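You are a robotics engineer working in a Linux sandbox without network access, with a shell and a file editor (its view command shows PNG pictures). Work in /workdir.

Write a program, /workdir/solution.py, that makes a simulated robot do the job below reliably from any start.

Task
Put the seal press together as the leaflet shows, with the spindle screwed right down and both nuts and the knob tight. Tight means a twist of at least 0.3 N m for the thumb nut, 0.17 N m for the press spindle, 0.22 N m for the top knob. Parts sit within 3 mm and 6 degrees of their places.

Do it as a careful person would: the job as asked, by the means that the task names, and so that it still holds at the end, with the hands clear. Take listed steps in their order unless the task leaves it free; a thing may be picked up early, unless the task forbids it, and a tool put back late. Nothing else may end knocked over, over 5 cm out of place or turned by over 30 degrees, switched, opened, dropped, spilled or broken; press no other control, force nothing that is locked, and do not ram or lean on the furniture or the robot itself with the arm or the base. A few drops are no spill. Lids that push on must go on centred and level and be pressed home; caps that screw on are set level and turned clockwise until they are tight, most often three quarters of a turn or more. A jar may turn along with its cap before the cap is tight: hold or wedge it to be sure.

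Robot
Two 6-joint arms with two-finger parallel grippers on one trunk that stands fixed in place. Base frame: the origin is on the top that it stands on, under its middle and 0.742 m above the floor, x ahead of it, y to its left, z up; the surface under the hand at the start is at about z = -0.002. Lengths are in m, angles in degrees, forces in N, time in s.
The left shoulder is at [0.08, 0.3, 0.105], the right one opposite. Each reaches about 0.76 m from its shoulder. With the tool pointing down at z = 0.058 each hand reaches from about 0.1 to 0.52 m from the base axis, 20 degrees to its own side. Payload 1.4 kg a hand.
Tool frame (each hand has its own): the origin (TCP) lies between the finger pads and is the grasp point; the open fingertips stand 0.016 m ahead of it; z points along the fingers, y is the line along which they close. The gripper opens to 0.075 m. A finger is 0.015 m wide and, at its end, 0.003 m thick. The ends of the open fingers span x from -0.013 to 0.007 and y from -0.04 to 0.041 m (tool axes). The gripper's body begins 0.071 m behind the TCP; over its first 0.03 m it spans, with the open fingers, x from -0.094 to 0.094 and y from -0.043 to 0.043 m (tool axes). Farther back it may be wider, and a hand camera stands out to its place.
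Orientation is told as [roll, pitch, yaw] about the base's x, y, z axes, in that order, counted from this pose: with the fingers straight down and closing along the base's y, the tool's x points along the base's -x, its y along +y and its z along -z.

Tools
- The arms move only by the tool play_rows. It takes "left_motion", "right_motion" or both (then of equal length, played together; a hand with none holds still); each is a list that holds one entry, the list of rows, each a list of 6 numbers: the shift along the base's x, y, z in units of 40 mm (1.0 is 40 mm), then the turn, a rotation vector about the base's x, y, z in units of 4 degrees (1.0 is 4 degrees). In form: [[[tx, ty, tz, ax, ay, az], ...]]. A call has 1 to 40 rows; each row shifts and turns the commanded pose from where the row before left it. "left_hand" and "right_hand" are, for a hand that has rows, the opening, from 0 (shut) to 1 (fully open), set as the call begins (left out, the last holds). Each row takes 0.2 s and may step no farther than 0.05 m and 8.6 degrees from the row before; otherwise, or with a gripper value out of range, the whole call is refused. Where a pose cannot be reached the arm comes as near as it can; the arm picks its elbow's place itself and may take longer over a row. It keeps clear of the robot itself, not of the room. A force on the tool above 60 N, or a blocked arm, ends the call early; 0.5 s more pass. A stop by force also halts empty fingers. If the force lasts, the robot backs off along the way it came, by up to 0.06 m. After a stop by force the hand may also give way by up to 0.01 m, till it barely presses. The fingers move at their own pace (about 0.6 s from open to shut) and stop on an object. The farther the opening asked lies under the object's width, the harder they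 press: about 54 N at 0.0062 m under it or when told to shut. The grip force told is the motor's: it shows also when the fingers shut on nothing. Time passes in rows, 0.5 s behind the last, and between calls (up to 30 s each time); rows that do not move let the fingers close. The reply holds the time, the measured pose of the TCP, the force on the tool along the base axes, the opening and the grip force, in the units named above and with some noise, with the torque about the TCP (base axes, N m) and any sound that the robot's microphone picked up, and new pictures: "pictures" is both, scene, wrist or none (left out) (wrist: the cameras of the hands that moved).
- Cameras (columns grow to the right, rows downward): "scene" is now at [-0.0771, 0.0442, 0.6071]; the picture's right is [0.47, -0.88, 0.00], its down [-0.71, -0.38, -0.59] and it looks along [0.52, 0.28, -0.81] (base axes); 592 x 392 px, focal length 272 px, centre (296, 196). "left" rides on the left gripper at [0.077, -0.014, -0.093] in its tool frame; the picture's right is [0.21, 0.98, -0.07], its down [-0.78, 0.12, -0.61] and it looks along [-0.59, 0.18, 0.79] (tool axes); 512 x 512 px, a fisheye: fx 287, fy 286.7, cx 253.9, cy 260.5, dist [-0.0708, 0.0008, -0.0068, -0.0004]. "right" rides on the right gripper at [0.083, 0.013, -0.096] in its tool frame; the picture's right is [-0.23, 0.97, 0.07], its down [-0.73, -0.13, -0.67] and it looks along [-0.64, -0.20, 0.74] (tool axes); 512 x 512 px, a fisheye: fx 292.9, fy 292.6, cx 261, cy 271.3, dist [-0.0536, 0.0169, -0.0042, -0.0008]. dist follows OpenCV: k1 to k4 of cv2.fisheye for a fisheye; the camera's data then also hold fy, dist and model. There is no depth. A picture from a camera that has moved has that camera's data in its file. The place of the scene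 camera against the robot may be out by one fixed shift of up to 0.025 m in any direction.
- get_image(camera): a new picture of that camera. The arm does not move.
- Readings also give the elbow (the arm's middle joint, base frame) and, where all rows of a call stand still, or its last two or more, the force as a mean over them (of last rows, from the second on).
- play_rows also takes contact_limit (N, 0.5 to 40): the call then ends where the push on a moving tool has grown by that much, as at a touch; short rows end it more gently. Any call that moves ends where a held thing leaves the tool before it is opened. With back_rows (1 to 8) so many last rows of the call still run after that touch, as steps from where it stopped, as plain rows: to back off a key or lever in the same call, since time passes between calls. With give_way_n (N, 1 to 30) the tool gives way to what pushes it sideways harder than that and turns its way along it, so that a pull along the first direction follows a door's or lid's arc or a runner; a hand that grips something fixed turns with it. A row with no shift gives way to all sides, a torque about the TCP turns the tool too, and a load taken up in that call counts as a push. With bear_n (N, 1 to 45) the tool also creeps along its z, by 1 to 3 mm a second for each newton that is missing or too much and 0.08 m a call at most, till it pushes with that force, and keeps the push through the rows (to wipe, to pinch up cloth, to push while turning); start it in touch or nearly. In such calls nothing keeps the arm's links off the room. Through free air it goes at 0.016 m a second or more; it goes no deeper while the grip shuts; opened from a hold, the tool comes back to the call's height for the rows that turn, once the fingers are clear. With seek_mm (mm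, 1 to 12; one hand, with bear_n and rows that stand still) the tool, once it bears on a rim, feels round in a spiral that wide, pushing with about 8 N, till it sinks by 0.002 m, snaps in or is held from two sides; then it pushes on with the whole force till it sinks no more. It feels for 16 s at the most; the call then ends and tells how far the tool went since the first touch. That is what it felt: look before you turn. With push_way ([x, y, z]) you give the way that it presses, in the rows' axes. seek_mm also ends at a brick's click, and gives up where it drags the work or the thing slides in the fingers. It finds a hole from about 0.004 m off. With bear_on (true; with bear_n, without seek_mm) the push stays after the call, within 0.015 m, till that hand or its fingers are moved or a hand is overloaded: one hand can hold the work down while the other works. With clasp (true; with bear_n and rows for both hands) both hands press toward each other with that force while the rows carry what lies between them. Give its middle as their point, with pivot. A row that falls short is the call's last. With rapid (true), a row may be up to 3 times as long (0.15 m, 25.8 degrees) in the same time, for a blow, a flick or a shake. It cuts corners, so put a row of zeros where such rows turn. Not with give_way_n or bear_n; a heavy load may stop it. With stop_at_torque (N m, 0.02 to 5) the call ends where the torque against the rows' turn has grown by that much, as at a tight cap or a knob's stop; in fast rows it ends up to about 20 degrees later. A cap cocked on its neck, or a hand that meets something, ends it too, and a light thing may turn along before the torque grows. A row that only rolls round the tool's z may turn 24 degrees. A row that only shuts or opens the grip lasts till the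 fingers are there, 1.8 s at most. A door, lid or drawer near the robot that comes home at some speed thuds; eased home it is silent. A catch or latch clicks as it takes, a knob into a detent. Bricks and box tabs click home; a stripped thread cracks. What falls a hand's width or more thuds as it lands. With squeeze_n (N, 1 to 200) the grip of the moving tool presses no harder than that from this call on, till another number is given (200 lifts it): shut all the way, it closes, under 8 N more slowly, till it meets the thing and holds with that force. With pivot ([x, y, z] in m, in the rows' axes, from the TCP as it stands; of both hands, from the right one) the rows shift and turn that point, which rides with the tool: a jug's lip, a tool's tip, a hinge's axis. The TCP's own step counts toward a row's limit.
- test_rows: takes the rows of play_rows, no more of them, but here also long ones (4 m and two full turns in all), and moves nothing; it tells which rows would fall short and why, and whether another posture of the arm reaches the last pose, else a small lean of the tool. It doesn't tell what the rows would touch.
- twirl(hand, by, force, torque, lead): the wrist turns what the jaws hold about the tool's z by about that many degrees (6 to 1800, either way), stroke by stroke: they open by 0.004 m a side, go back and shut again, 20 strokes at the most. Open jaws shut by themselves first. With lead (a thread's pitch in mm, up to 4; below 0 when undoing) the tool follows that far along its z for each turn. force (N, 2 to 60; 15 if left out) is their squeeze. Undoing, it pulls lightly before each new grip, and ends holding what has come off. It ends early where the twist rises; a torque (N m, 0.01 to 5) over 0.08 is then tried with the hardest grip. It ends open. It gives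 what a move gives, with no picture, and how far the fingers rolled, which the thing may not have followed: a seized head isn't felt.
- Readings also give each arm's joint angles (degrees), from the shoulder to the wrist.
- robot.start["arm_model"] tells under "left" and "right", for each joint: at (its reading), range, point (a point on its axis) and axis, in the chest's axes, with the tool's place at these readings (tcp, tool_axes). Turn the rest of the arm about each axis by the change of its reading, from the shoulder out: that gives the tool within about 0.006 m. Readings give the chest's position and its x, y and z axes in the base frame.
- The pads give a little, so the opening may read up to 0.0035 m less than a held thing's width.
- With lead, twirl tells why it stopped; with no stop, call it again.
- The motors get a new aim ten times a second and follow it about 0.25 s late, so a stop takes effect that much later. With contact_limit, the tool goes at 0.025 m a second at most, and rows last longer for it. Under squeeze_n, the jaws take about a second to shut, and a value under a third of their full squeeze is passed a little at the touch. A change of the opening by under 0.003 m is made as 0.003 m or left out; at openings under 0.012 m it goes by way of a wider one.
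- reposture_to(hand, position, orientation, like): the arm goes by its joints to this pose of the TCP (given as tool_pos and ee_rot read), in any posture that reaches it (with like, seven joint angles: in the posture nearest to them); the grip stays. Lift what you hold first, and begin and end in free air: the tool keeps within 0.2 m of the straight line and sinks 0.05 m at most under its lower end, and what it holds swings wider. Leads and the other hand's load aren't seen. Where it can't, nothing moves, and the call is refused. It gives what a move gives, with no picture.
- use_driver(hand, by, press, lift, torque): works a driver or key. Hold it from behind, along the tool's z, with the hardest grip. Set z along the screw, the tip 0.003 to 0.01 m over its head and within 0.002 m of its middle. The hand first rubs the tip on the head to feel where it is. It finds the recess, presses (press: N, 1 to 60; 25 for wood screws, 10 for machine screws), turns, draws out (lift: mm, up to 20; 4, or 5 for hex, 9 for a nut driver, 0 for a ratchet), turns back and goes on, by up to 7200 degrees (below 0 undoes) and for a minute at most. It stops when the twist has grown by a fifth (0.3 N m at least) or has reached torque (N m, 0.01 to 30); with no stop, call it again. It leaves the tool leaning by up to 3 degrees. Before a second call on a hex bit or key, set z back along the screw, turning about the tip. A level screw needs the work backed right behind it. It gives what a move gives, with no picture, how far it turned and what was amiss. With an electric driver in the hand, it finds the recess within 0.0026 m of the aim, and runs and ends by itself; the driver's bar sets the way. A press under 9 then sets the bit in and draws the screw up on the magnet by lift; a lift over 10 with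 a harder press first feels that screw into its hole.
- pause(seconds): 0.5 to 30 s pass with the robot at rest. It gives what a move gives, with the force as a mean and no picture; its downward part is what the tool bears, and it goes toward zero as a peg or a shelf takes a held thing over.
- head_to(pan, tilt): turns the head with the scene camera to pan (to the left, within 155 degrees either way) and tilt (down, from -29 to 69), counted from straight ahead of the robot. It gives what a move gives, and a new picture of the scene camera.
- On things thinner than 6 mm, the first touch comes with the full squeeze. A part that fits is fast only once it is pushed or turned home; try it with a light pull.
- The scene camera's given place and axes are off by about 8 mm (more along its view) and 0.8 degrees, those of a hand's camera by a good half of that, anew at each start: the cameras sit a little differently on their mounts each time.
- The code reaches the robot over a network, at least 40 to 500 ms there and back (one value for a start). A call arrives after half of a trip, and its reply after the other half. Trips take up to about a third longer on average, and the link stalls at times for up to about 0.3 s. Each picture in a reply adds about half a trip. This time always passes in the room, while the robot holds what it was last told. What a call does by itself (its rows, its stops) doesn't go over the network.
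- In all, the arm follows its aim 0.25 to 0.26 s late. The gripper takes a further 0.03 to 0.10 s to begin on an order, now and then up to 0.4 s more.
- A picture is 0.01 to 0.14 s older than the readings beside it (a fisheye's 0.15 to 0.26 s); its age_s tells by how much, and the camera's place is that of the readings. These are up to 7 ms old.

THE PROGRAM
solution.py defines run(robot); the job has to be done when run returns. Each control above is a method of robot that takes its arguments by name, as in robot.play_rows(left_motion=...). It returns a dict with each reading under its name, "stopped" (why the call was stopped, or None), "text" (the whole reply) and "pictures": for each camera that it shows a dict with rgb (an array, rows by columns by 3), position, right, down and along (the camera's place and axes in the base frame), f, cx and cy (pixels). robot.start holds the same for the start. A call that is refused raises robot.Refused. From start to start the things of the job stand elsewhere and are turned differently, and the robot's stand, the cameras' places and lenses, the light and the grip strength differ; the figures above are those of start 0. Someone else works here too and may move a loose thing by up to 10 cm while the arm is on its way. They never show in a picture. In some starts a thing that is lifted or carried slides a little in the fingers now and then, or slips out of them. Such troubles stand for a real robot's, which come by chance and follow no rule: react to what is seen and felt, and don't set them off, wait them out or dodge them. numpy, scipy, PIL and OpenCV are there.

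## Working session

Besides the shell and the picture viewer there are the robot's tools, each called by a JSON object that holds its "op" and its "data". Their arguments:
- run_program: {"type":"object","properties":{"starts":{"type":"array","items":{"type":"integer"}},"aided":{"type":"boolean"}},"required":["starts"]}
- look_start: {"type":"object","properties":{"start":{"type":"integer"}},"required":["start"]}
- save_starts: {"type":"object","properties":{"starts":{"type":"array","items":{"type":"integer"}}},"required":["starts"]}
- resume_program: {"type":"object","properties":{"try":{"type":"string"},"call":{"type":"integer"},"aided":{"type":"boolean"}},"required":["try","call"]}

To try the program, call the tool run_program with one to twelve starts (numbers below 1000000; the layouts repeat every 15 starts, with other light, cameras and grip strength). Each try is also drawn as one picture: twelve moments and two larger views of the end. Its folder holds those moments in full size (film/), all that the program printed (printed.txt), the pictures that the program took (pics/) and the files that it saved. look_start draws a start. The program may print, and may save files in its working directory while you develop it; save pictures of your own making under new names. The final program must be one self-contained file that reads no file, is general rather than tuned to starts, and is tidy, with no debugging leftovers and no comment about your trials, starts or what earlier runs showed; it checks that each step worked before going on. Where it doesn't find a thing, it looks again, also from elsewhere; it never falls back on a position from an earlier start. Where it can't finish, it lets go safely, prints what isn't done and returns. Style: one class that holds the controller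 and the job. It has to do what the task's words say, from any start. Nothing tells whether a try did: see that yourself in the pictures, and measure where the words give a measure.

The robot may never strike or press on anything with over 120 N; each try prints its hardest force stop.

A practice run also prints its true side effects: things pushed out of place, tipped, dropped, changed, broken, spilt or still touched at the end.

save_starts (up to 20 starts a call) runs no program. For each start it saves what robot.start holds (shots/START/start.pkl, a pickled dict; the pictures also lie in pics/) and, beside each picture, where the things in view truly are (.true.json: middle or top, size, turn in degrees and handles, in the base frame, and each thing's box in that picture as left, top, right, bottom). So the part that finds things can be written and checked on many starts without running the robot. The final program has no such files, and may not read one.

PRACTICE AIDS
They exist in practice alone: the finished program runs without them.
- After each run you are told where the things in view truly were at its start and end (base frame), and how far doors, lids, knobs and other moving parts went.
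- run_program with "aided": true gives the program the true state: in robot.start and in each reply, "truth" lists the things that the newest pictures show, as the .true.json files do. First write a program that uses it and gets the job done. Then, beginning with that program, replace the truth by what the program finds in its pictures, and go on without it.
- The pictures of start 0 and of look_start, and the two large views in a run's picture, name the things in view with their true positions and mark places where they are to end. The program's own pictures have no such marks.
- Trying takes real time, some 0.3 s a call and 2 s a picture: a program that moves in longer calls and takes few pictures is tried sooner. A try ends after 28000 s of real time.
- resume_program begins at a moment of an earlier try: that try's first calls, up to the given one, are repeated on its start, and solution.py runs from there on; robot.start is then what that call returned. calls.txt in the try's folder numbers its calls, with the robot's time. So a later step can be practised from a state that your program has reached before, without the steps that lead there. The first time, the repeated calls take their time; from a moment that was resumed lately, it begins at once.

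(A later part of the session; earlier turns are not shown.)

```bash
cd /workdir && wc -l src/*.py tools/*.py && cat tools/opt.py && cat build.sh && for d in runs/017_*; do echo "== $d"; grep -E "FOUND|not found|!!!|Traceback" $d/dev.txt | cut -c1-170 | head -40; done
```

```text
   126 src/10_geometry.py
    82 src/20_shapes.py
   124 src/30_fit.py
    74 src/35_detect.py
   106 src/40_arm.py
    28 src/45_parts.py
   343 src/50_core.py
   191 src/60_find.py
   468 src/70_job.py
    27 tools/c1.py
    17 tools/c2.py
    14 tools/c3.py
    19 tools/c4.py
     7 tools/c5.py
    25 tools/cal1.py
    45 tools/cal2.py
    26 tools/d1.py
    10 tools/d2.py
    17 tools/d3.py
    17 tools/d4.py
   198 tools/dev.py
    55 tools/e1.py
    45 tools/e2.py
    31 tools/f1.py
    30 tools/f2.py
    38 tools/f3.py
    29 tools/f4.py
     8 tools/f5.py
    11 tools/f6.py
    20 tools/f7.py
     6 tools/f8.py
    17 tools/fb.py
    12 tools/g1.py
    12 tools/j1.py
    23 tools/k1.py
    13 tools/l1.py
    37 tools/l2.py
    93 tools/lib.py
     6 tools/m1.py
    33 tools/mock.py
    13 tools/mont.py
    48 tools/off.py
    13 tools/opt.py
     5 tools/r2.py
    16 tools/r3.py
    67 tools/rf.py
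    29 tools/shapes.py
    23 tools/show.py
  1740 tools/sol.py
    24 tools/sq.py
    15 tools/sq2.py
    18 tools/t2.py
    12 tools/tab.py
    11 tools/v1.py
    12 tools/v2.py
   136 tools/vis.py
    11 tools/zoom.py
  4676 total
def _inspect(j):
    j.survey()
    j.report()
    j.mark("surveyed")
    for t in sorted(j.kit[1:], key=lambda t: 0 if t.rest is None else heading(j.middle(t) - j.worker.foot)):
        if t.kind in PARTS:
            try:
                j.locate(t)
            except RuntimeError as e:
                j.say("!!!", e)


OPT.update(trace="locate view overview", experiment=_inspect)
#!/bin/bash
# build.sh [final]
cd /workdir
cat src/*.py > tmp/final.py
cat tmp/final.py tools/dev.py > tools/sol.py
if [ "$1" = final ]; then cp tmp/final.py solution.py; else cp tools/sol.py solution.py; fi
cd tools && python3 -c "import sol"
== runs/017_start15
[3 6s] FOUND base True face 0 sc 0.90 col 0.66 len 366 chi 2 [385. 160. -5.]
[3 6s] FOUND bridge True face 0 sc 0.91 col 0.51 len 135 chi 0 [634. 518. 5.] err [22.1 2.7 -1.6] true [0.612 0.515 0.008] yaw 173.0 tilt 0
[3 6s] FOUND fly arm True face 0 sc 0.91 col 0.64 len 149 chi 0 [323. -51. 6.] err [9. -12.8 0.8] true [0.314 -0.038 0.01] yaw -122.0 tilt 0
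[3 6s] FOUND plate True face 0 sc 0.94 col 0.53 len 185 chi 3 [254. 221. 14.] err [9.8 -2.6 -2.7] true [0.244 0.224 0.014] yaw 58.0 tilt 0
[3 6s] FOUND die True face 0 sc 0.90 col 0.76 len 46 chi 0 [240. 77. 11.] err [6.9 -7.7 -1.9] true [0.233 0.085 0.006] yaw -48.0 tilt 0
[3 6s] FOUND sleeve True face 0 sc 0.94 col 0.82 len 59 chi 0 [102. -13. 19.] err [3.6 -9. -2.4] true [0.098 -0.004 0.014] yaw 104.0 tilt 0
[3 6s] FOUND sleeve True face 0 sc 0.90 col 0.45 len 31 chi 0 [670. 186. 19.] err [15.8 -7.4 -2.3] true [0.654 0.193 0.014] yaw -17.0 tilt 0
[3 6s] FOUND knob True face 0 sc 0.98 col 0.67 len 30 chi 0 [426. 286. 12.] err [10.6 -3. -2.1] true [0.415 0.289 0.011] yaw 62.0 tilt 0
[3 6s] FOUND nut True face 0 sc 0.94 col 0.73 len 26 chi 0 [484. 362. 6.] err [10.7 -2.4 -1.7] true [0.473 0.364 0.005] yaw 141.0 tilt 0
[3 6s] FOUND nut True face 0 sc 0.90 col 0.73 len 38 chi 0 [62. 132. 6.] err [2. -4.6 -1.8] true [0.06 0.137 0.005] yaw 29.0 tilt 0
[3 6s] FOUND spindle True face 90 sc 0.66 col 0.47 len 70 chi 3 [206. 11. 11.] err [16.6 -15.4 -23.5] true [0.186 0.02 0.034] yaw -139.0 tilt 0
[3 6s] not found ['block']
[15 35s] not found ['block' 'spindle']
[16 37s] FOUND spindle True face 90 sc 0.60 col 0.55 len 67 chi 0 [200. 18. 13.] err [6.7 -2.8 -20.5] true [0.186 0.02 0.034] yaw -139.0 tilt 0
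[16 37s] not found ['block']
[18 42s] not found ['block']
[20 49s] not found ['block']
[22 52s] FOUND block True face 0 sc 0.79 col 0.71 len 233 chi 1 [186. 19. 15.] err [0.1 -1.3 1.1] true [0.186 0.02 0.014] yaw -150.0 tilt 0
[22 52s] not found ['spindle']
[24 58s]  FOUND nut True face 0 sc 0.99 col 0.84 len 130 chi 0 [61. 137. 9.] err [0.6 -0.2 1.5] true [0.06 0.137 0.005] yaw 29.0 tilt 0
[24 58s]  not found ['spindle']
[26 65s]  FOUND sleeve True face 0 sc 0.96 col 0.44 len 207 chi 2 [98. -5. 23.] err [0.4 -0.5 1.8] true [0.098 -0.004 0.014] yaw 104.0 tilt 0
[26 65s]  FOUND spindle True face 0 sc 0.62 col 0.54 len 245 chi 4 [186. 19. 42.] err [0.2 -1.1 1.] true [0.186 0.02 0.034] yaw -139.0 tilt 0
[28 72s]  FOUND spindle True face 0 sc 0.58 col 0.56 len 232 chi 7 [186. 19. 42.] err [-0.1 -1.3 0.9] true [0.186 0.02 0.034] yaw -139.0 tilt 0
[30 77s]  FOUND fly arm True face 0 sc 0.94 col 0.70 len 663 chi 2 [313. -39. 8.] err [-1.3 -1.3 2.4] true [0.314 -0.038 0.01] yaw -122.0 tilt 0
[32 82s]  FOUND die True face 0 sc 0.92 col 0.43 len 182 chi 0 [233. 84. 14.] err [-0.3 -0.9 1.9] true [0.233 0.085 0.006] yaw -48.0 tilt 0
[34 85s]  FOUND plate True face 0 sc 0.94 col 0.69 len 799 chi 1 [244. 223. 17.] err [0.2 -1.1 0.1] true [0.244 0.224 0.014] yaw 58.0 tilt 0
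[36 92s]  not found ['sleeve']
[38 97s]  FOUND sleeve True face 90 sc 0.84 col 0.38 len 89 chi 0 [662. 191. 11.] err [1. -2.2 -3.] true [0.654 0.193 0.014] yaw -17.0 tilt 0
[40 102s]  FOUND sleeve True face 0 sc 0.99 col 0.37 len 156 chi 0 [652. 191. 22.] err [-2.4 -2. 1.1] true [0.654 0.193 0.014] yaw -17.0 tilt 0
[42 109s]  FOUND knob True face 0 sc 0.83 col 0.67 len 133 chi 0 [415. 288. 15.] err [-0.5 -1.4 1.1] true [0.415 0.289 0.011] yaw 62.0 tilt 0
[44 114s]  FOUND nut True face 0 sc 0.93 col 0.85 len 136 chi 1 [473. 363. 9.] err [-0.1 -1.2 1.] true [0.473 0.364 0.005] yaw 141.0 tilt 0
[46 119s]  FOUND bridge True face 0 sc 0.86 col 0.71 len 695 chi 1 [612. 514. 8.] err [0.2 -1. 0.6] true [0.612 0.515 0.008] yaw 173.0 tilt 0
== runs/017_start16
[3 6s] FOUND base True face 0 sc 0.90 col 0.70 len 380 chi 3 [377. -178. -2.]
[3 6s] FOUND bridge True face 0 sc 0.98 col 0.79 len 213 chi 0 [237. 52. 9.] err [-8.8 -13.4 -0.9] true [0.246 0.065 0.011] yaw -41.0 tilt 0
[3 6s] FOUND fly arm True face 0 sc 0.92 col 0.60 len 152 chi 0 [307. -305. 10.] err [-11. -15.3 2.] true [0.318 -0.29 0.013] yaw -78.0 tilt 0
[3 6s] FOUND plate True face 0 sc 0.91 col 0.33 len 148 chi 0 [677. -311. 19.] err [-8.9 -17.1 -0.8] true [0.686 -0.294 0.017] yaw 41.0 tilt 0
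[3 6s] FOUND block True face 0 sc 0.96 col 0.82 len 67 chi 0 [547. -285. 17.] err [-8.7 -16.8 -1.1] true [0.556 -0.268 0.018] yaw -26.0 tilt 0
[3 6s] FOUND die True face 0 sc 0.99 col 0.87 len 60 chi 0 [71. 144. 15.] err [-7.7 -12.9 -1.2] true [0.079 0.157 0.009] yaw 40.0 tilt 0
[3 6s] FOUND sleeve True face 0 sc 0.98 col 0.81 len 58 chi 0 [181. -21. 25.] err [-7.9 -14.8 -0.8] true [0.189 -0.006 0.017] yaw 43.0 tilt 0
[3 6s] FOUND sleeve True face 0 sc 0.93 col 0.62 len 45 chi 0 [558. -196. 25.] err [-7. -17.4 -0.8] true [0.565 -0.179 0.017] yaw 21.0 tilt 0
[3 6s] FOUND knob True face 0 sc 1.00 col 0.82 len 38 chi 0 [188. -177. 17.] err [-9.5 -14.8 -1.] true [0.198 -0.162 0.014] yaw -78.0 tilt 0
[3 6s] FOUND nut True face 0 sc 0.93 col 0.58 len 28 chi 0 [504. -360. 10.] err [-12.1 -15.5 -1.2] true [0.516 -0.345 0.008] yaw -39.0 tilt 0
[3 6s] FOUND spindle True face 90 sc 0.79 col 0.78 len 46 chi 0 [503. -122. 15.] err [-23.7 -18.6 -1.] true [0.519 -0.103 0.016] yaw -153.0 tilt 90
[3 6s] not found ['nut']
[15 39s] not found ['nut']
[16 42s] not found ['nut']
[18 47s] not found ['nut']
[20 52s] FOUND nut True face 0 sc 0.95 col 0.54 len 55 chi 0 [467. -277. 10.] err [-1.6 -1.8 -0.8] true [0.469 -0.275 0.008] yaw -36.0 tilt 0
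[22 57s]  FOUND nut True face 0 sc 0.99 col 0.51 len 141 chi 0 [514. -349. 11.] err [-1.9 -3.7 -0.4] true [0.516 -0.345 0.008] yaw -39.0 tilt 0
[24 64s]  FOUND plate True face 0 sc 0.94 col 0.64 len 954 chi 0 [685. -297. 20.] err [-0.8 -2.9 0.3] true [0.686 -0.294 0.017] yaw 41.0 tilt 0
[26 72s]  FOUND fly arm True face 0 sc 0.95 col 0.74 len 637 chi 2 [316. -292. 9.] err [-1.9 -2.3 0.9] true [0.318 -0.29 0.013] yaw -78.0 tilt 0
[28 78s]  FOUND nut True face 0 sc 0.94 col 0.60 len 119 chi 0 [467. -278. 10.] err [-1.7 -2.7 -0.7] true [0.469 -0.275 0.008] yaw -36.0 tilt 0
[28 78s]  not found ['fly arm']
[30 84s]  FOUND sleeve True face 0 sc 0.99 col 0.71 len 214 chi 0 [564. -183. 26.] err [-1.4 -3.7 0.6] true [0.565 -0.179 0.017] yaw 21.0 tilt 0
[30 84s]  not found ['fly arm' 'spindle']
[32 92s]  not found ['fly arm' 'spindle']
[34 97s]  not found ['fly arm' 'spindle']
[36 104s]  FOUND fly arm True face 0 sc 0.91 col 0.59 len 151 chi 0 [315. -291. 11.] err [-3.4 -1.2 2.8] true [0.318 -0.29 0.013] yaw -78.0 tilt 0
[36 104s]  FOUND spindle True face 90 sc 0.78 col 0.81 len 46 chi 0 [511. -109. 16.] err [-15.6 -5.2 -0.3] true [0.519 -0.103 0.016] yaw -153.0 tilt 90
[38 109s]  not found ['spindle']
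[40 117s]  FOUND spindle True face 90 sc 0.53 col 0.48 len 206 chi 2 [511. -110. 15.] err [-0.4 -3.1 -0.8] true [0.519 -0.103 0.016] yaw -153.0 tilt 90
[42 124s]  not found ['spindle']
[44 130s]  not found ['spindle']
[46 135s]  FOUND spindle True face 90 sc 0.60 col 0.56 len 163 chi 0 [510. -109. 16.] err [-1.9 -2.6 -0.4] true [0.519 -0.103 0.016] yaw -153.0 tilt 90
[48 140s]  not found ['spindle']
[50 149s]  FOUND spindle True face 90 sc 0.59 col 0.44 len 98 chi 0 [502. -110. 16.] err [-9.2 -5.1 -0.1] true [0.519 -0.103 0.016] yaw -153.0 tilt 90
[52 155s]  not found ['spindle']
[54 162s]  FOUND spindle True face 90 sc 0.75 col 0.66 len 62 chi 0 [511. -109. 16.] err [-0.3 -3.2 -0.2] true [0.519 -0.103 0.016] yaw -153.0 tilt 90
[56 168s]  not found ['spindle']
[58 177s]  not found ['spindle']
[60 184s]  not found ['spindle']
[63 193s]  not found ['spindle']
== runs/017_start17
[3 6s] FOUND base True face 0 sc 0.87 col 0.63 len 513 chi 1 [278. -179. -4.]
[3 6s] FOUND bridge True face 0 sc 0.95 col 0.72 len 202 chi 0 [409. 141. 7.] err [1.6 -11. 5.8] true [0.407 0.152 0.002] yaw 68.0 tilt 0
[3 6s] FOUND fly arm True face 0 sc 0.99 col 0.74 len 155 chi 0 [429. -323. 8.] err [-6. -18.7 8.5] true [0.435 -0.304 0.004] yaw -74.0 tilt 0
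[3 6s] FOUND plate True face 0 sc 0.75 col 0.67 len 268 chi 0 [203. 191. 17.] err [-1.9 -8.5 5.7] true [0.205 0.199 0.008] yaw -66.0 tilt 0
[3 6s] FOUND block True face 0 sc 0.97 col 0.69 len 106 chi 0 [317. -381. 14.] err [-5.3 -21. 6.2] true [0.322 -0.36 0.008] yaw -39.0 tilt 0
[3 6s] FOUND sleeve True face 0 sc 0.97 col 0.84 len 70 chi 0 [126. 115. 22.] err [-3.4 -8.7 5.6] true [0.129 0.124 0.008] yaw 12.0 tilt 0
[3 6s] FOUND sleeve True face 0 sc 0.95 col 0.83 len 67 chi 0 [197. -165. 22.] err [-5.2 -15.3 5.6] true [0.202 -0.15 0.008] yaw 24.0 tilt 0
[3 6s] FOUND knob True face 0 sc 0.99 col 0.79 len 37 chi 0 [327. -40. 14.] err [-2.1 -14.2 5.7] true [0.329 -0.026 0.005] yaw 150.0 tilt 0
[3 6s] FOUND nut True face 0 sc 0.87 col 0.77 len 39 chi 1 [177. -223. 8.] err [-5.5 -17.4 5.8] true [0.182 -0.206 -0.001] yaw -84.0 tilt 0
[3 6s] FOUND spindle True face 90 sc 0.64 col 0.68 len 69 chi 1 [278. -313. 12.] err [-3.2 -20.2 6.4] true [0.274 -0.291 0.006] yaw 162.0 tilt 90
[3 6s] not found ['die' 'nut']
[15 36s] FOUND die True face 0 sc 0.99 col 0.83 len 101 chi 1 [283. -457. 10.] err [-1.5 -6.8 3.4] true [0.285 -0.45 0.0] yaw -60.0 tilt 0
[15 36s] FOUND nut True face 0 sc 0.86 col 0.82 len 85 chi 0 [215. -396. 5.] err [-2.1 -3.3 3.] true [0.217 -0.393 -0.001] yaw -99.0 tilt 0
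[15 36s] not found ['spindle']
[17 42s]  FOUND die True face 0 sc 0.97 col 0.82 len 171 chi 3 [282. -454. 10.] err [-2.6 -4.1 3.2] true [0.285 -0.45 0.0] yaw -60.0 tilt 0
[17 42s]  not found ['spindle']
[19 47s]  FOUND nut True face 0 sc 0.87 col 0.78 len 119 chi 0 [215. -396. 4.] err [-1.5 -2.7 1.9] true [0.217 -0.393 -0.001] yaw -99.0 tilt 0
[19 47s]  FOUND spindle True face 90 sc 0.54 col 0.51 len 178 chi 2 [269. -291. 8.] err [-12.4 1.3 2.] true [0.274 -0.291 0.006] yaw 162.0 tilt 90
[21 55s]  FOUND fly arm True face 0 sc 0.95 col 0.75 len 576 chi 5 [430. -309. 1.] err [-5.2 -4.7 1.7] true [0.435 -0.304 0.004] yaw -74.0 tilt 0
[21 55s]  FOUND block True face 0 sc 0.90 col 0.60 len 280 chi 0 [315. -365. 9.] err [-7.1 -4.7 1.6] true [0.322 -0.36 0.008] yaw -39.0 tilt 0
[23 60s]  FOUND block True face 0 sc 0.92 col 0.63 len 276 chi 0 [324. -365. 9.] err [1.5 -5. 0.9] true [0.322 -0.36 0.008] yaw -39.0 tilt 0
[23 60s]  FOUND spindle True face 90 sc 0.54 col 0.59 len 256 chi 2 [268. -291. 7.] err [1.1 -2.4 1.1] true [0.274 -0.291 0.006] yaw 162.0 tilt 90
[23 60s]  not found ['fly arm']
[25 68s]  FOUND nut True face 0 sc 0.90 col 0.80 len 120 chi 1 [181. -206. 3.] err [-0.6 0. 1.2] true [0.182 -0.206 -0.001] yaw -84.0 tilt 0
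[25 68s]  not found ['fly arm']
[27 75s]  FOUND knob True face 0 sc 0.98 col 0.81 len 126 chi 0 [331. -25. 11.] err [2.2 0.7 2.2] true [0.329 -0.026 0.005] yaw 150.0 tilt 0
[27 75s]  not found ['fly arm']
[29 80s]  FOUND fly arm True face 0 sc 0.94 col 0.47 len 235 chi 2 [431. -306. 4.] err [-4.1 -2.4 4.3] true [0.435 -0.304 0.004] yaw -74.0 tilt 0
[29 80s]  FOUND sleeve True face 0 sc 0.95 col 0.74 len 189 chi 1 [201. -150. 19.] err [-0.6 0.2 2.8] true [0.202 -0.15 0.008] yaw 24.0 tilt 0
[31 87s]  FOUND bridge True face 0 sc 0.94 col 0.59 len 630 chi 1 [410. 151. 4.] err [3.2 -0.6 3.3] true [0.407 0.152 0.002] yaw 68.0 tilt 0
[33 93s]  FOUND plate True face 0 sc 0.95 col 0.68 len 836 chi 6 [208. 201. 16.] err [2.9 2.3 5.3] true [0.205 0.199 0.008] yaw -66.0 tilt 0
[35 98s]  FOUND sleeve True face 0 sc 0.98 col 0.75 len 211 chi 5 [131. 128. 20.] err [1.4 4. 4.4] true [0.129 0.124 0.008] yaw 12.0 tilt 0
== runs/017_start18
[3 6s] FOUND base True face 0 sc 0.90 col 0.78 len 420 chi 1 [321. -96. -3.]
[3 6s] FOUND bridge True face 0 sc 0.96 col 0.81 len 218 chi 0 [234. 250. 7.] err [11.9 -3.5 -0.4] true [0.222 0.254 0.009] yaw -57.0 tilt 0
[3 6s] FOUND fly arm True face 0 sc 0.95 col 0.65 len 138 chi 0 [494. -255. 9.] err [4. 5.7 2.5] true [0.49 -0.261 0.011] yaw -96.0 tilt 0
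[3 6s] FOUND plate True face 0 sc 0.85 col 0.44 len 132 chi 6 [442. -105. 17.] err [12.2 1.1 -0.6] true [0.43 -0.106 0.015] yaw -154.0 tilt 1
[3 6s] FOUND block True face 0 sc 0.97 col 0.85 len 86 chi 0 [379. -277. 15.] err [8.9 5.4 0.4] true [0.37 -0.282 0.015] yaw -81.0 tilt 0
[3 6s] FOUND die True face 0 sc 1.00 col 0.75 len 50 chi 0 [222. -232. 14.] err [11. 5.4 -0.4] true [0.211 -0.237 0.007] yaw -135.0 tilt 0
[3 6s] FOUND sleeve True face 0 sc 0.97 col 0.71 len 57 chi 0 [176. 11. 23.] err [12.9 1.6 -0.3] true [0.163 0.009 0.015] yaw -61.0 tilt 0
[3 6s] FOUND knob True face 0 sc 0.99 col 0.82 len 40 chi 0 [100. 17. 15.] err [13.9 2. -0.4] true [0.086 0.015 0.012] yaw 138.0 tilt 0
[3 6s] FOUND nut True face 0 sc 0.98 col 0.79 len 31 chi 0 [323. 160. 9.] err [9.3 -1.9 -0.4] true [0.314 0.162 0.006] yaw -79.0 tilt 0
[3 6s] FOUND spindle True face 90 sc 0.57 col 0.55 len 61 chi 0 [333. -373. 14.] err [13.7 7.4 0.5] true [0.326 -0.385 0.013] yaw 143.0 tilt 90
[3 6s] not found ['sleeve' 'nut']
[15 38s] FOUND sleeve True face 0 sc 0.92 col 0.51 len 121 chi 2 [349. -500. 24.] err [2.5 -2.7 0.9] true [0.346 -0.497 0.015] yaw 87.0 tilt 0
[15 38s] FOUND nut True face 0 sc 1.00 col 0.69 len 104 chi 0 [192. -398. 9.] err [1.2 -0.9 0.1] true [0.191 -0.397 0.006] yaw -86.0 tilt 0
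[17 43s]  FOUND nut True face 0 sc 0.97 col 0.63 len 135 chi 0 [192. -398. 8.] err [1.4 -1.4 -0.8] true [0.191 -0.397 0.006] yaw -86.0 tilt 0
< truncated lines 203-327 >
...ue face 0 sc 0.64 col 0.58 len 193 chi 1 [486. -94. 37.] err [-0.9 -1.5 2.5] true [0.487 -0.093 0.027] yaw 66.0 tilt 0
[37 101s]  FOUND spindle True face 0 sc 0.51 col 0.61 len 263 chi 1 [486. -95. 37.] err [-1.5 -1.7 2.9] true [0.487 -0.093 0.027] yaw 66.0 tilt 0
[39 106s]  FOUND bridge True face 0 sc 0.88 col 0.60 len 665 chi 1 [411. -40. 4.] err [-0.8 -0.6 3.9] true [0.412 -0.039 0.001] yaw 21.0 tilt 0
[41 112s]  FOUND sleeve True face 0 sc 0.96 col 0.56 len 190 chi 1 [171. -124. 17.] err [-1. -0.1 3.1] true [0.172 -0.124 0.007] yaw -172.0 tilt 0
[43 118s]  FOUND plate True face 0 sc 0.93 col 0.79 len 742 chi 0 [256. 72. 13.] err [0.6 0.7 3.] true [0.255 0.071 0.007] yaw 94.0 tilt 0
[45 122s]  FOUND sleeve True face 0 sc 0.98 col 0.49 len 225 chi 3 [238. 184. 18.] err [1.3 1.1 4.1] true [0.237 0.183 0.007] yaw -78.0 tilt 0
== runs/017_start24
[3 6s] FOUND base True face 0 sc 0.88 col 0.76 len 372 chi 1 [353. 212. -3.]
[3 6s] FOUND bridge True face 0 sc 0.87 col 0.58 len 125 chi 0 [696. 279. 7.] err [23.9 -22.7 5.7] true [0.672 0.302 0.003] yaw 101.0 tilt 0
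[3 6s] FOUND fly arm True face 0 sc 0.94 col 0.29 len 113 chi 0 [200. 335. 9.] err [19.3 -20.6 7.4] true [0.181 0.356 0.006] yaw -49.0 tilt 0
[3 6s] FOUND block True face 0 sc 0.93 col 0.62 len 92 chi 1 [226. 55. 15.] err [16.9 -19.2 5.] true [0.209 0.074 0.01] yaw -145.0 tilt 0
[3 6s] FOUND die True face 0 sc 0.86 col 0.63 len 52 chi 0 [155. 198. 13.] err [17.9 -18.8 5.4] true [0.137 0.217 0.001] yaw -115.0 tilt 0
[3 6s] FOUND sleeve True face 0 sc 0.94 col 0.80 len 54 chi 0 [194. -37. 22.] err [16.3 -17.6 5.4] true [0.178 -0.019 0.009] yaw 123.0 tilt 0
[3 6s] FOUND sleeve True face 0 sc 0.91 col 0.75 len 50 chi 0 [340. 96. 23.] err [17.8 -19.6 5.5] true [0.322 0.116 0.009] yaw -2.0 tilt 0
[3 6s] FOUND nut True face 0 sc 0.94 col 0.80 len 36 chi 0 [143. 52. 8.] err [14.6 -18.2 5.4] true [0.128 0.07 0.0] yaw -145.0 tilt 0
[3 6s] FOUND nut True face 0 sc 0.79 col 0.69 len 32 chi 0 [315. 394. 8.] err [18. -23.6 5.4] true [0.297 0.418 0.0] yaw 141.0 tilt 0
[3 6s] FOUND spindle True face 90 sc 0.79 col 0.73 len 44 chi 0 [404. 94. 13.] err [1.8 -16.9 5.3] true [0.395 0.113 0.008] yaw 157.0 tilt 90
[3 6s] not found ['plate' 'knob']
[15 35s] FOUND knob True face 0 sc 0.80 col 0.65 len 61 chi 0 [414. 319. 28.] err [-24.5 -5.8 18.3] true [0.439 0.325 0.006] yaw 68.0 tilt 0
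[15 35s] not found ['plate']
[16 38s] not found ['plate']
[18 43s] FOUND plate True face 0 sc 0.87 col 0.66 len 459 chi 0 [366. 521. 15.] err [3. -0.3 2.5] true [0.363 0.521 0.009] yaw -5.0 tilt 0
[20 51s]  FOUND nut True face 0 sc 0.97 col 0.87 len 130 chi 0 [129. 68. 6.] err [1. -2.5 3.] true [0.128 0.07 0.0] yaw -145.0 tilt 0
[22 56s]  FOUND block True face 0 sc 0.76 col 0.62 len 339 chi 0 [210. 75. 13.] err [1. 0.9 3.1] true [0.209 0.074 0.01] yaw -145.0 tilt 0
[22 56s]  FOUND sleeve True face 0 sc 0.99 col 0.61 len 207 chi 1 [180. -19. 21.] err [2.1 0. 4.2] true [0.178 -0.019 0.009] yaw 123.0 tilt 0
[22 56s]  FOUND sleeve True face 0 sc 0.93 col 0.51 len 125 chi 0 [323. 118. 21.] err [1.3 2.1 3.5] true [0.322 0.116 0.009] yaw -2.0 tilt 0
[24 65s]  not found ['die']
[26 68s]  not found ['die']
[28 73s]  FOUND die True face 0 sc 0.87 col 0.69 len 52 chi 0 [139. 215. 11.] err [1.8 -1.9 3.1] true [0.137 0.217 0.001] yaw -115.0 tilt 0
[28 73s]  not found ['knob']
[30 79s]  FOUND die True face 0 sc 0.91 col 0.69 len 187 chi 1 [138. 216. 12.] err [1.4 -1.4 3.5] true [0.137 0.217 0.001] yaw -115.0 tilt 0
[30 79s]  not found ['knob']
[32 84s]  FOUND sleeve True face 0 sc 0.95 col 0.76 len 202 chi 0 [324. 114. 21.] err [1.6 -1.8 3.7] true [0.322 0.116 0.009] yaw -2.0 tilt 0
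[32 84s]  not found ['knob']
[34 89s]  FOUND knob True face 0 sc 0.93 col 0.59 len 94 chi 0 [441. 322. 13.] err [2.3 -3.3 3.3] true [0.439 0.325 0.006] yaw 68.0 tilt 0
[34 89s]  FOUND spindle True face 90 sc 0.56 col 0.57 len 270 chi 1 [389. 114. 11.] err [0.9 -2.2 2.6] true [0.395 0.113 0.008] yaw 157.0 tilt 90
[36 97s]  FOUND bridge True face 0 sc 0.89 col 0.76 len 709 chi 2 [674. 298. 4.] err [2.4 -4.5 2.4] true [0.672 0.302 0.003] yaw 101.0 tilt 0
[38 103s]  FOUND knob True face 0 sc 0.85 col 0.74 len 133 chi 0 [441. 322. 13.] err [2.1 -2.7 3.1] true [0.439 0.325 0.006] yaw 68.0 tilt 0
[40 108s]  FOUND fly arm True face 0 sc 0.90 col 0.72 len 618 chi 2 [183. 355. 5.] err [2.3 -1.4 3.5] true [0.181 0.356 0.006] yaw -49.0 tilt 0
[42 113s]  FOUND nut True face 0 sc 0.73 col 0.73 len 129 chi 0 [299. 416. 6.] err [1.7 -1.7 2.8] true [0.297 0.418 0.0] yaw 141.0 tilt 0
[44 118s]  FOUND plate True face 0 sc 0.92 col 0.64 len 740 chi 0 [366. 519. 16.] err [2.5 -1.9 3.8] true [0.363 0.521 0.009] yaw -5.0 tilt 0
== runs/017_start25
[3 6s] FOUND base True face 0 sc 0.87 col 0.70 len 463 chi 1 [318. 223. -3.]
[3 6s] FOUND fly arm True face 0 sc 0.93 col 0.72 len 209 chi 0 [203. -90. 8.] err [-1.8 7.3 4.2] true [0.205 -0.097 0.009] yaw 61.0 tilt 0
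[3 6s] FOUND plate True face 0 sc 0.86 col 0.72 len 195 chi 0 [517. 413. 17.] err [0.4 15.6 1.4] true [0.517 0.397 0.013] yaw 158.0 tilt 0
[3 6s] FOUND block True face 0 sc 0.90 col 0.69 len 101 chi 0 [316. 36. 15.] err [-0.3 9.1 2.1] true [0.316 0.027 0.013] yaw -156.0 tilt 0
[3 6s] FOUND die True face 0 sc 0.96 col 0.63 len 62 chi 2 [94. 10. 13.] err [-1.9 6.6 1.1] true [0.096 0.003 0.005] yaw -123.0 tilt 0
[3 6s] FOUND sleeve True face 0 sc 0.93 col 0.56 len 49 chi 0 [655. 284. 22.] err [0.6 14.9 1.3] true [0.654 0.269 0.013] yaw 40.0 tilt 0
[3 6s] FOUND knob True face 0 sc 1.00 col 0.77 len 42 chi 0 [251. 264. 15.] err [-3.9 11.8 1.3] true [0.255 0.252 0.01] yaw 85.0 tilt 0
[3 6s] FOUND nut True face 0 sc 0.90 col 0.80 len 40 chi 1 [168. 136. 8.] err [-1.9 9. 1.2] true [0.17 0.127 0.004] yaw 145.0 tilt 0
[3 6s] FOUND nut True face 0 sc 0.95 col 0.68 len 43 chi 1 [88. 124. 8.] err [-3.3 8.9 1.2] true [0.091 0.115 0.004] yaw -99.0 tilt 0
[3 6s] FOUND spindle True face 0 sc 0.65 col 0.69 len 71 chi 0 [314. 35. 44.] err [-2. 8.3 2.3] true [0.316 0.027 0.034] yaw -170.0 tilt 0
[3 6s] not found ['bridge' 'sleeve']
[15 36s] FOUND bridge True face 0 sc 0.85 col 0.68 len 359 chi 0 [402. 497. 7.] err [1.7 2.8 1.3] true [0.4 0.494 0.007] yaw -173.0 tilt 0
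[15 36s] FOUND sleeve True face 0 sc 0.94 col 0.74 len 170 chi 1 [167. 356. 22.] err [-0.3 2.8 1.3] true [0.167 0.353 0.013] yaw -7.0 tilt 0
[17 44s]  FOUND die True face 0 sc 0.84 col 0.69 len 199 chi 2 [94. 1. 13.] err [-2. -1.8 1.] true [0.096 0.003 0.005] yaw -123.0 tilt 0
[19 49s]  FOUND nut True face 0 sc 0.98 col 0.83 len 134 chi 0 [89. 117. 9.] err [-1.9 1.5 1.6] true [0.091 0.115 0.004] yaw -99.0 tilt 0
[21 55s]  FOUND fly arm True face 0 sc 0.96 col 0.69 len 658 chi 0 [203. -97. 9.] err [-1.9 0.1 4.3] true [0.205 -0.097 0.009] yaw 61.0 tilt 0
[23 60s]  FOUND nut True face 0 sc 0.99 col 0.81 len 134 chi 0 [168. 128. 9.] err [-1.8 1.4 1.8] true [0.17 0.127 0.004] yaw 145.0 tilt 0
[25 66s]  FOUND spindle True face 0 sc 0.54 col 0.67 len 262 chi 1 [315. 28. 44.] err [-1.4 0.7 2.9] true [0.316 0.027 0.034] yaw -170.0 tilt 0
[27 71s]  FOUND knob True face 0 sc 0.84 col 0.71 len 139 chi 0 [253. 254. 16.] err [-1.7 1.7 2.] true [0.255 0.252 0.01] yaw 85.0 tilt 0
[29 78s]  FOUND sleeve True face 0 sc 0.98 col 0.66 len 224 chi 1 [652. 270. 22.] err [-1.8 0.5 1.3] true [0.654 0.269 0.013] yaw 40.0 tilt 0
[31 84s]  FOUND plate True face 0 sc 0.87 col 0.73 len 893 chi 2 [517. 397. 16.] err [0.2 -0.1 -0.1] true [0.517 0.397 0.013] yaw 158.0 tilt 0
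[33 90s]  FOUND sleeve True face 0 sc 0.99 col 0.69 len 150 chi 1 [166. 355. 23.] err [-0.7 1.8 2.] true [0.167 0.353 0.013] yaw -7.0 tilt 0
[35 95s]  not found ['bridge']
[37 100s]  FOUND bridge True face 0 sc 0.71 col 0.56 len 673 chi 0 [399. 495. 8.] err [-1. 0.9 2.1] true [0.4 0.494 0.007] yaw -173.0 tilt 0
[39 107s]  FOUND bridge True face 0 sc 0.74 col 0.54 len 835 chi 0 [400. 495. 8.] err [-0.2 0.7 1.8] true [0.4 0.494 0.007] yaw -173.0 tilt 0
== runs/017_start26
[3 6s] FOUND base True face 0 sc 0.88 col 0.58 len 450 chi 0 [342. -141. -3.]
[3 6s] FOUND bridge True face 0 sc 0.93 col 0.76 len 283 chi 1 [123. -146. 8.] err [7.9 -10.6 -1.5] true [0.115 -0.135 0.011] yaw 148.0 tilt 0
[3 6s] FOUND fly arm True face 0 sc 0.91 col 0.63 len 131 chi 0 [473. -65. 9.] err [4.6 -8.4 0.] true [0.468 -0.057 0.014] yaw 168.0 tilt 0
[3 6s] FOUND plate True face 0 sc 0.90 col 0.64 len 213 chi 7 [318. 91. 18.] err [9.9 -5.8 -2.6] true [0.308 0.097 0.017] yaw 152.0 tilt 0
[3 6s] FOUND block True face 0 sc 0.97 col 0.67 len 79 chi 0 [500. -230. 15.] err [6.2 -5.9 -2.3] true [0.494 -0.224 0.018] yaw -17.0 tilt 180
[3 6s] FOUND die True face 0 sc 0.96 col 0.53 len 44 chi 0 [530. -330. 14.] err [6.4 -3.9 -2.2] true [0.524 -0.326 0.009] yaw 15.0 tilt 0
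[3 6s] FOUND sleeve True face 0 sc 0.96 col 0.66 len 70 chi 0 [142. -24. 23.] err [9. -8.2 -1.9] true [0.133 -0.016 0.017] yaw 29.0 tilt 0
[3 6s] FOUND sleeve True face 0 sc 0.93 col 0.60 len 48 chi 0 [673. -257. 23.] err [3.9 -3. -1.9] true [0.669 -0.254 0.017] yaw 30.0 tilt 0
[3 6s] FOUND knob True face 0 sc 1.00 col 0.78 len 42 chi 0 [254. 238. 16.] err [7.8 -5.7 -2.] true [0.246 0.244 0.014] yaw -96.0 tilt 0
[3 6s] FOUND nut True face 0 sc 0.96 col 0.88 len 41 chi 0 [200. 46. 9.] err [7.8 -7.1 -2.1] true [0.192 0.053 0.008] yaw 45.0 tilt 0
[3 6s] FOUND nut True face 0 sc 0.95 col 0.43 len 21 chi 0 [573. -269. 9.] err [1.9 -2.3 -2.1] true [0.571 -0.267 0.008] yaw -21.0 tilt 0
[3 6s] FOUND spindle True face 90 sc 0.75 col 0.61 len 48 chi 0 [606. -143. 14.] err [2.5 -2.2 -2.2] true [0.596 -0.141 0.016] yaw 15.0 tilt 90
[15 37s]  FOUND die True face 0 sc 0.98 col 0.52 len 214 chi 2 [527. -328. 17.] err [3.3 -2. 0.7] true [0.524 -0.326 0.009] yaw 15.0 tilt 0
[15 37s]  not found ['bridge']
[17 41s]  FOUND nut True face 0 sc 0.91 col 0.75 len 129 chi 1 [573. -269. 11.] err [2.3 -1.8 0.] true [0.571 -0.267 0.008] yaw -21.0 tilt 0
[17 41s]  not found ['bridge']
[19 46s]  FOUND sleeve True face 0 sc 0.99 col 0.52 len 218 chi 1 [671. -256. 27.] err [1.9 -2. 1.8] true [0.669 -0.254 0.017] yaw 30.0 tilt 0
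[19 46s]  not found ['bridge']
[21 52s]  not found ['bridge' 'spindle']
[23 56s]  not found ['bridge' 'spindle']
[25 63s]  FOUND bridge True face 0 sc 0.93 col 0.77 len 283 chi 0 [116. -135. 11.] err [1.3 -0.2 0.8] true [0.115 -0.135 0.011] yaw 148.0 tilt 0
[25 63s]  FOUND spindle True face 90 sc 0.80 col 0.62 len 47 chi 0 [605. -141. 17.] err [0.8 0.4 0.5] true [0.596 -0.141 0.016] yaw 15.0 tilt 90
[27 69s]  not found ['spindle']
[29 76s]  not found ['spindle']
[31 82s]  FOUND spindle True face 90 sc 0.60 col 0.63 len 125 chi 0 [605. -141. 16.] err [1.6 -1.6 0.3] true [0.596 -0.141 0.016] yaw 15.0 tilt 90
[33 89s]  not found ['spindle']
[35 96s]  FOUND spindle True face 90 sc 0.68 col 0.38 len 100 chi 1 [601. -140. 17.] err [-2.9 1. 0.8] true [0.596 -0.141 0.016] yaw 15.0 tilt 90
[37 102s]  not found ['spindle']
[39 109s]  not found ['spindle']
[41 116s]  FOUND spindle True face 90 sc 0.82 col 0.61 len 52 chi 1 [604. -141. 16.] err [0.3 0.1 0.3] true [0.596 -0.141 0.016] yaw 15.0 tilt 90
[43 122s]  not found ['spindle']
[45 128s]  not found ['spindle']
[47 135s]  not found ['spindle']
[49 145s]  not found ['spindle']
[51 151s]  FOUND spindle True face 90 sc 0.79 col 0.56 len 46 chi 0 [604. -141. 16.] err [0.2 0. 0.3] true [0.596 -0.141 0.016] yaw 15.0 tilt 90
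[53 156s]  not found ['spindle']
[55 163s]  not found ['spindle']
[57 172s]  not found ['spindle']
[60 183s]  not found ['spindle']
[60 183s] !!! the spindle is not to be found
== runs/017_start27
[3 6s] FOUND base True face 0 sc 0.85 col 0.71 len 443 chi 1 [372. -213. -4.]
[3 6s] FOUND bridge True face 0 sc 0.94 col 0.79 len 267 chi 0 [179. -101. 7.] err [14.2 -4.5 0.9] true [0.165 -0.096 0.007] yaw -152.0 tilt 0
[3 6s] FOUND fly arm True face 0 sc 0.97 col 0.26 len 109 chi 0 [756. -320. 8.] err [17.9 0.4 2.6] true [0.738 -0.32 0.01] yaw -104.0 tilt 0
[3 6s] FOUND plate True face 0 sc 0.65 col 0.53 len 190 chi 0 [466. -117. 17.] err [17.7 -1.9 0.6] true [0.448 -0.115 0.013] yaw -54.0 tilt 0
[3 6s] FOUND block True face 0 sc 0.95 col 0.86 len 87 chi 0 [552. -353. 14.] err [18.6 -3. 0.3] true [0.533 -0.35 0.014] yaw -73.0 tilt 0
[3 6s] FOUND die True face 0 sc 0.99 col 0.71 len 45 chi 0 [541. -509. 13.] err [20.2 -5.2 0.7] true [0.521 -0.504 0.005] yaw 30.0 tilt 0
[3 6s] FOUND sleeve True face 0 sc 0.97 col 0.82 len 67 chi 0 [186. 82. 22.] err [11.8 -2.2 0.7] true [0.174 0.084 0.013] yaw -28.0 tilt 0
[3 6s] FOUND sleeve True face 0 sc 0.92 col 0.59 len 51 chi 0 [657. -496. 22.] err [21. -3. 0.7] true [0.636 -0.493 0.013] yaw 137.0 tilt 0
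[3 6s] FOUND knob True face 0 sc 0.99 col 0.81 len 39 chi 0 [268. 1. 14.] err [12.5 -2.7 0.7] true [0.256 0.004 0.01] yaw 149.0 tilt 0
[3 6s] FOUND nut True face 0 sc 0.96 col 0.80 len 44 chi 1 [81. 45. 8.] err [10.8 -3. 0.7] true [0.07 0.048 0.004] yaw -2.0 tilt 0
[3 6s] FOUND nut True face 0 sc 1.00 col 0.63 len 39 chi 0 [272. -370. 8.] err [14.4 -5.9 0.8] true [0.258 -0.364 0.004] yaw 70.0 tilt 0
[3 6s] FOUND spindle True face 90 sc 0.58 col 0.75 len 47 chi 0 [521. -406. 12.] err [4.5 -3. 1.5] true [0.509 -0.401 0.011] yaw -83.0 tilt 90
[15 36s]  FOUND die True face 0 sc 0.97 col 0.88 len 196 chi 1 [524. -505. 14.] err [2.6 -1.2 2.1] true [0.521 -0.504 0.005] yaw 30.0 tilt 0
[15 36s]  not found ['spindle']
[17 43s]  FOUND nut True face 0 sc 0.94 col 0.87 len 122 chi 0 [259. -367. 8.] err [1.3 -2.6 1.2] true [0.258 -0.364 0.004] yaw 70.0 tilt 0
[17 43s]  not found ['spindle']
[19 50s]  FOUND sleeve True face 0 sc 0.92 col 0.69 len 205 chi 1 [638. -493. 22.] err [2.3 -0.3 1.6] true [0.636 -0.493 0.013] yaw 137.0 tilt 0
[19 50s]  not found ['block' 'spindle']
[21 58s]  FOUND block True face 0 sc 0.88 col 0.85 len 351 chi 1 [535. -350. 14.] err [2.2 0. 0.1] true [0.533 -0.35 0.014] yaw -73.0 tilt 0
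[21 58s]  FOUND spindle True face 90 sc 0.56 col 0.64 len 243 chi 1 [504. -402. 13.] err [2.2 -0.3 2.1] true [0.509 -0.401 0.011] yaw -83.0 tilt 90
[23 64s]  not found ['fly arm']
[25 68s]  not found ['fly arm']
[27 74s]  FOUND fly arm True face 0 sc 0.97 col 0.25 len 109 chi 0 [733. -316. 9.] err [-4.6 3.7 3.6] true [0.738 -0.32 0.01] yaw -104.0 tilt 0
[29 78s]  FOUND fly arm True face 0 sc 0.95 col 0.31 len 391 chi 1 [739. -319. 8.] err [0.5 1.1 2.8] true [0.738 -0.32 0.01] yaw -104.0 tilt 0
[31 84s]  FOUND plate True face 0 sc 0.86 col 0.67 len 802 chi 0 [448. -115. 18.] err [0.3 -0.3 1.6] true [0.448 -0.115 0.013] yaw -54.0 tilt 0
[33 90s]  FOUND knob True face 0 sc 0.98 col 0.77 len 133 chi 1 [256. 3. 16.] err [-0.2 -0.9 2.3] true [0.256 0.004 0.01] yaw 149.0 tilt 0
[35 95s]  FOUND bridge True face 0 sc 0.86 col 0.80 len 755 chi 2 [165. -97. 8.] err [-0.4 -1. 2.5] true [0.165 -0.096 0.007] yaw -152.0 tilt 0
[37 100s]  FOUND sleeve True face 0 sc 0.98 col 0.83 len 218 chi 7 [173. 84. 24.] err [-1.4 0.5 3.5] true [0.174 0.084 0.013] yaw -28.0 tilt 0
[39 105s]  FOUND nut True face 0 sc 0.91 col 0.86 len 146 chi 2 [68. 48. 10.] err [-1.9 -0.2 2.9] true [0.07 0.048 0.004] yaw -2.0 tilt 0
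```

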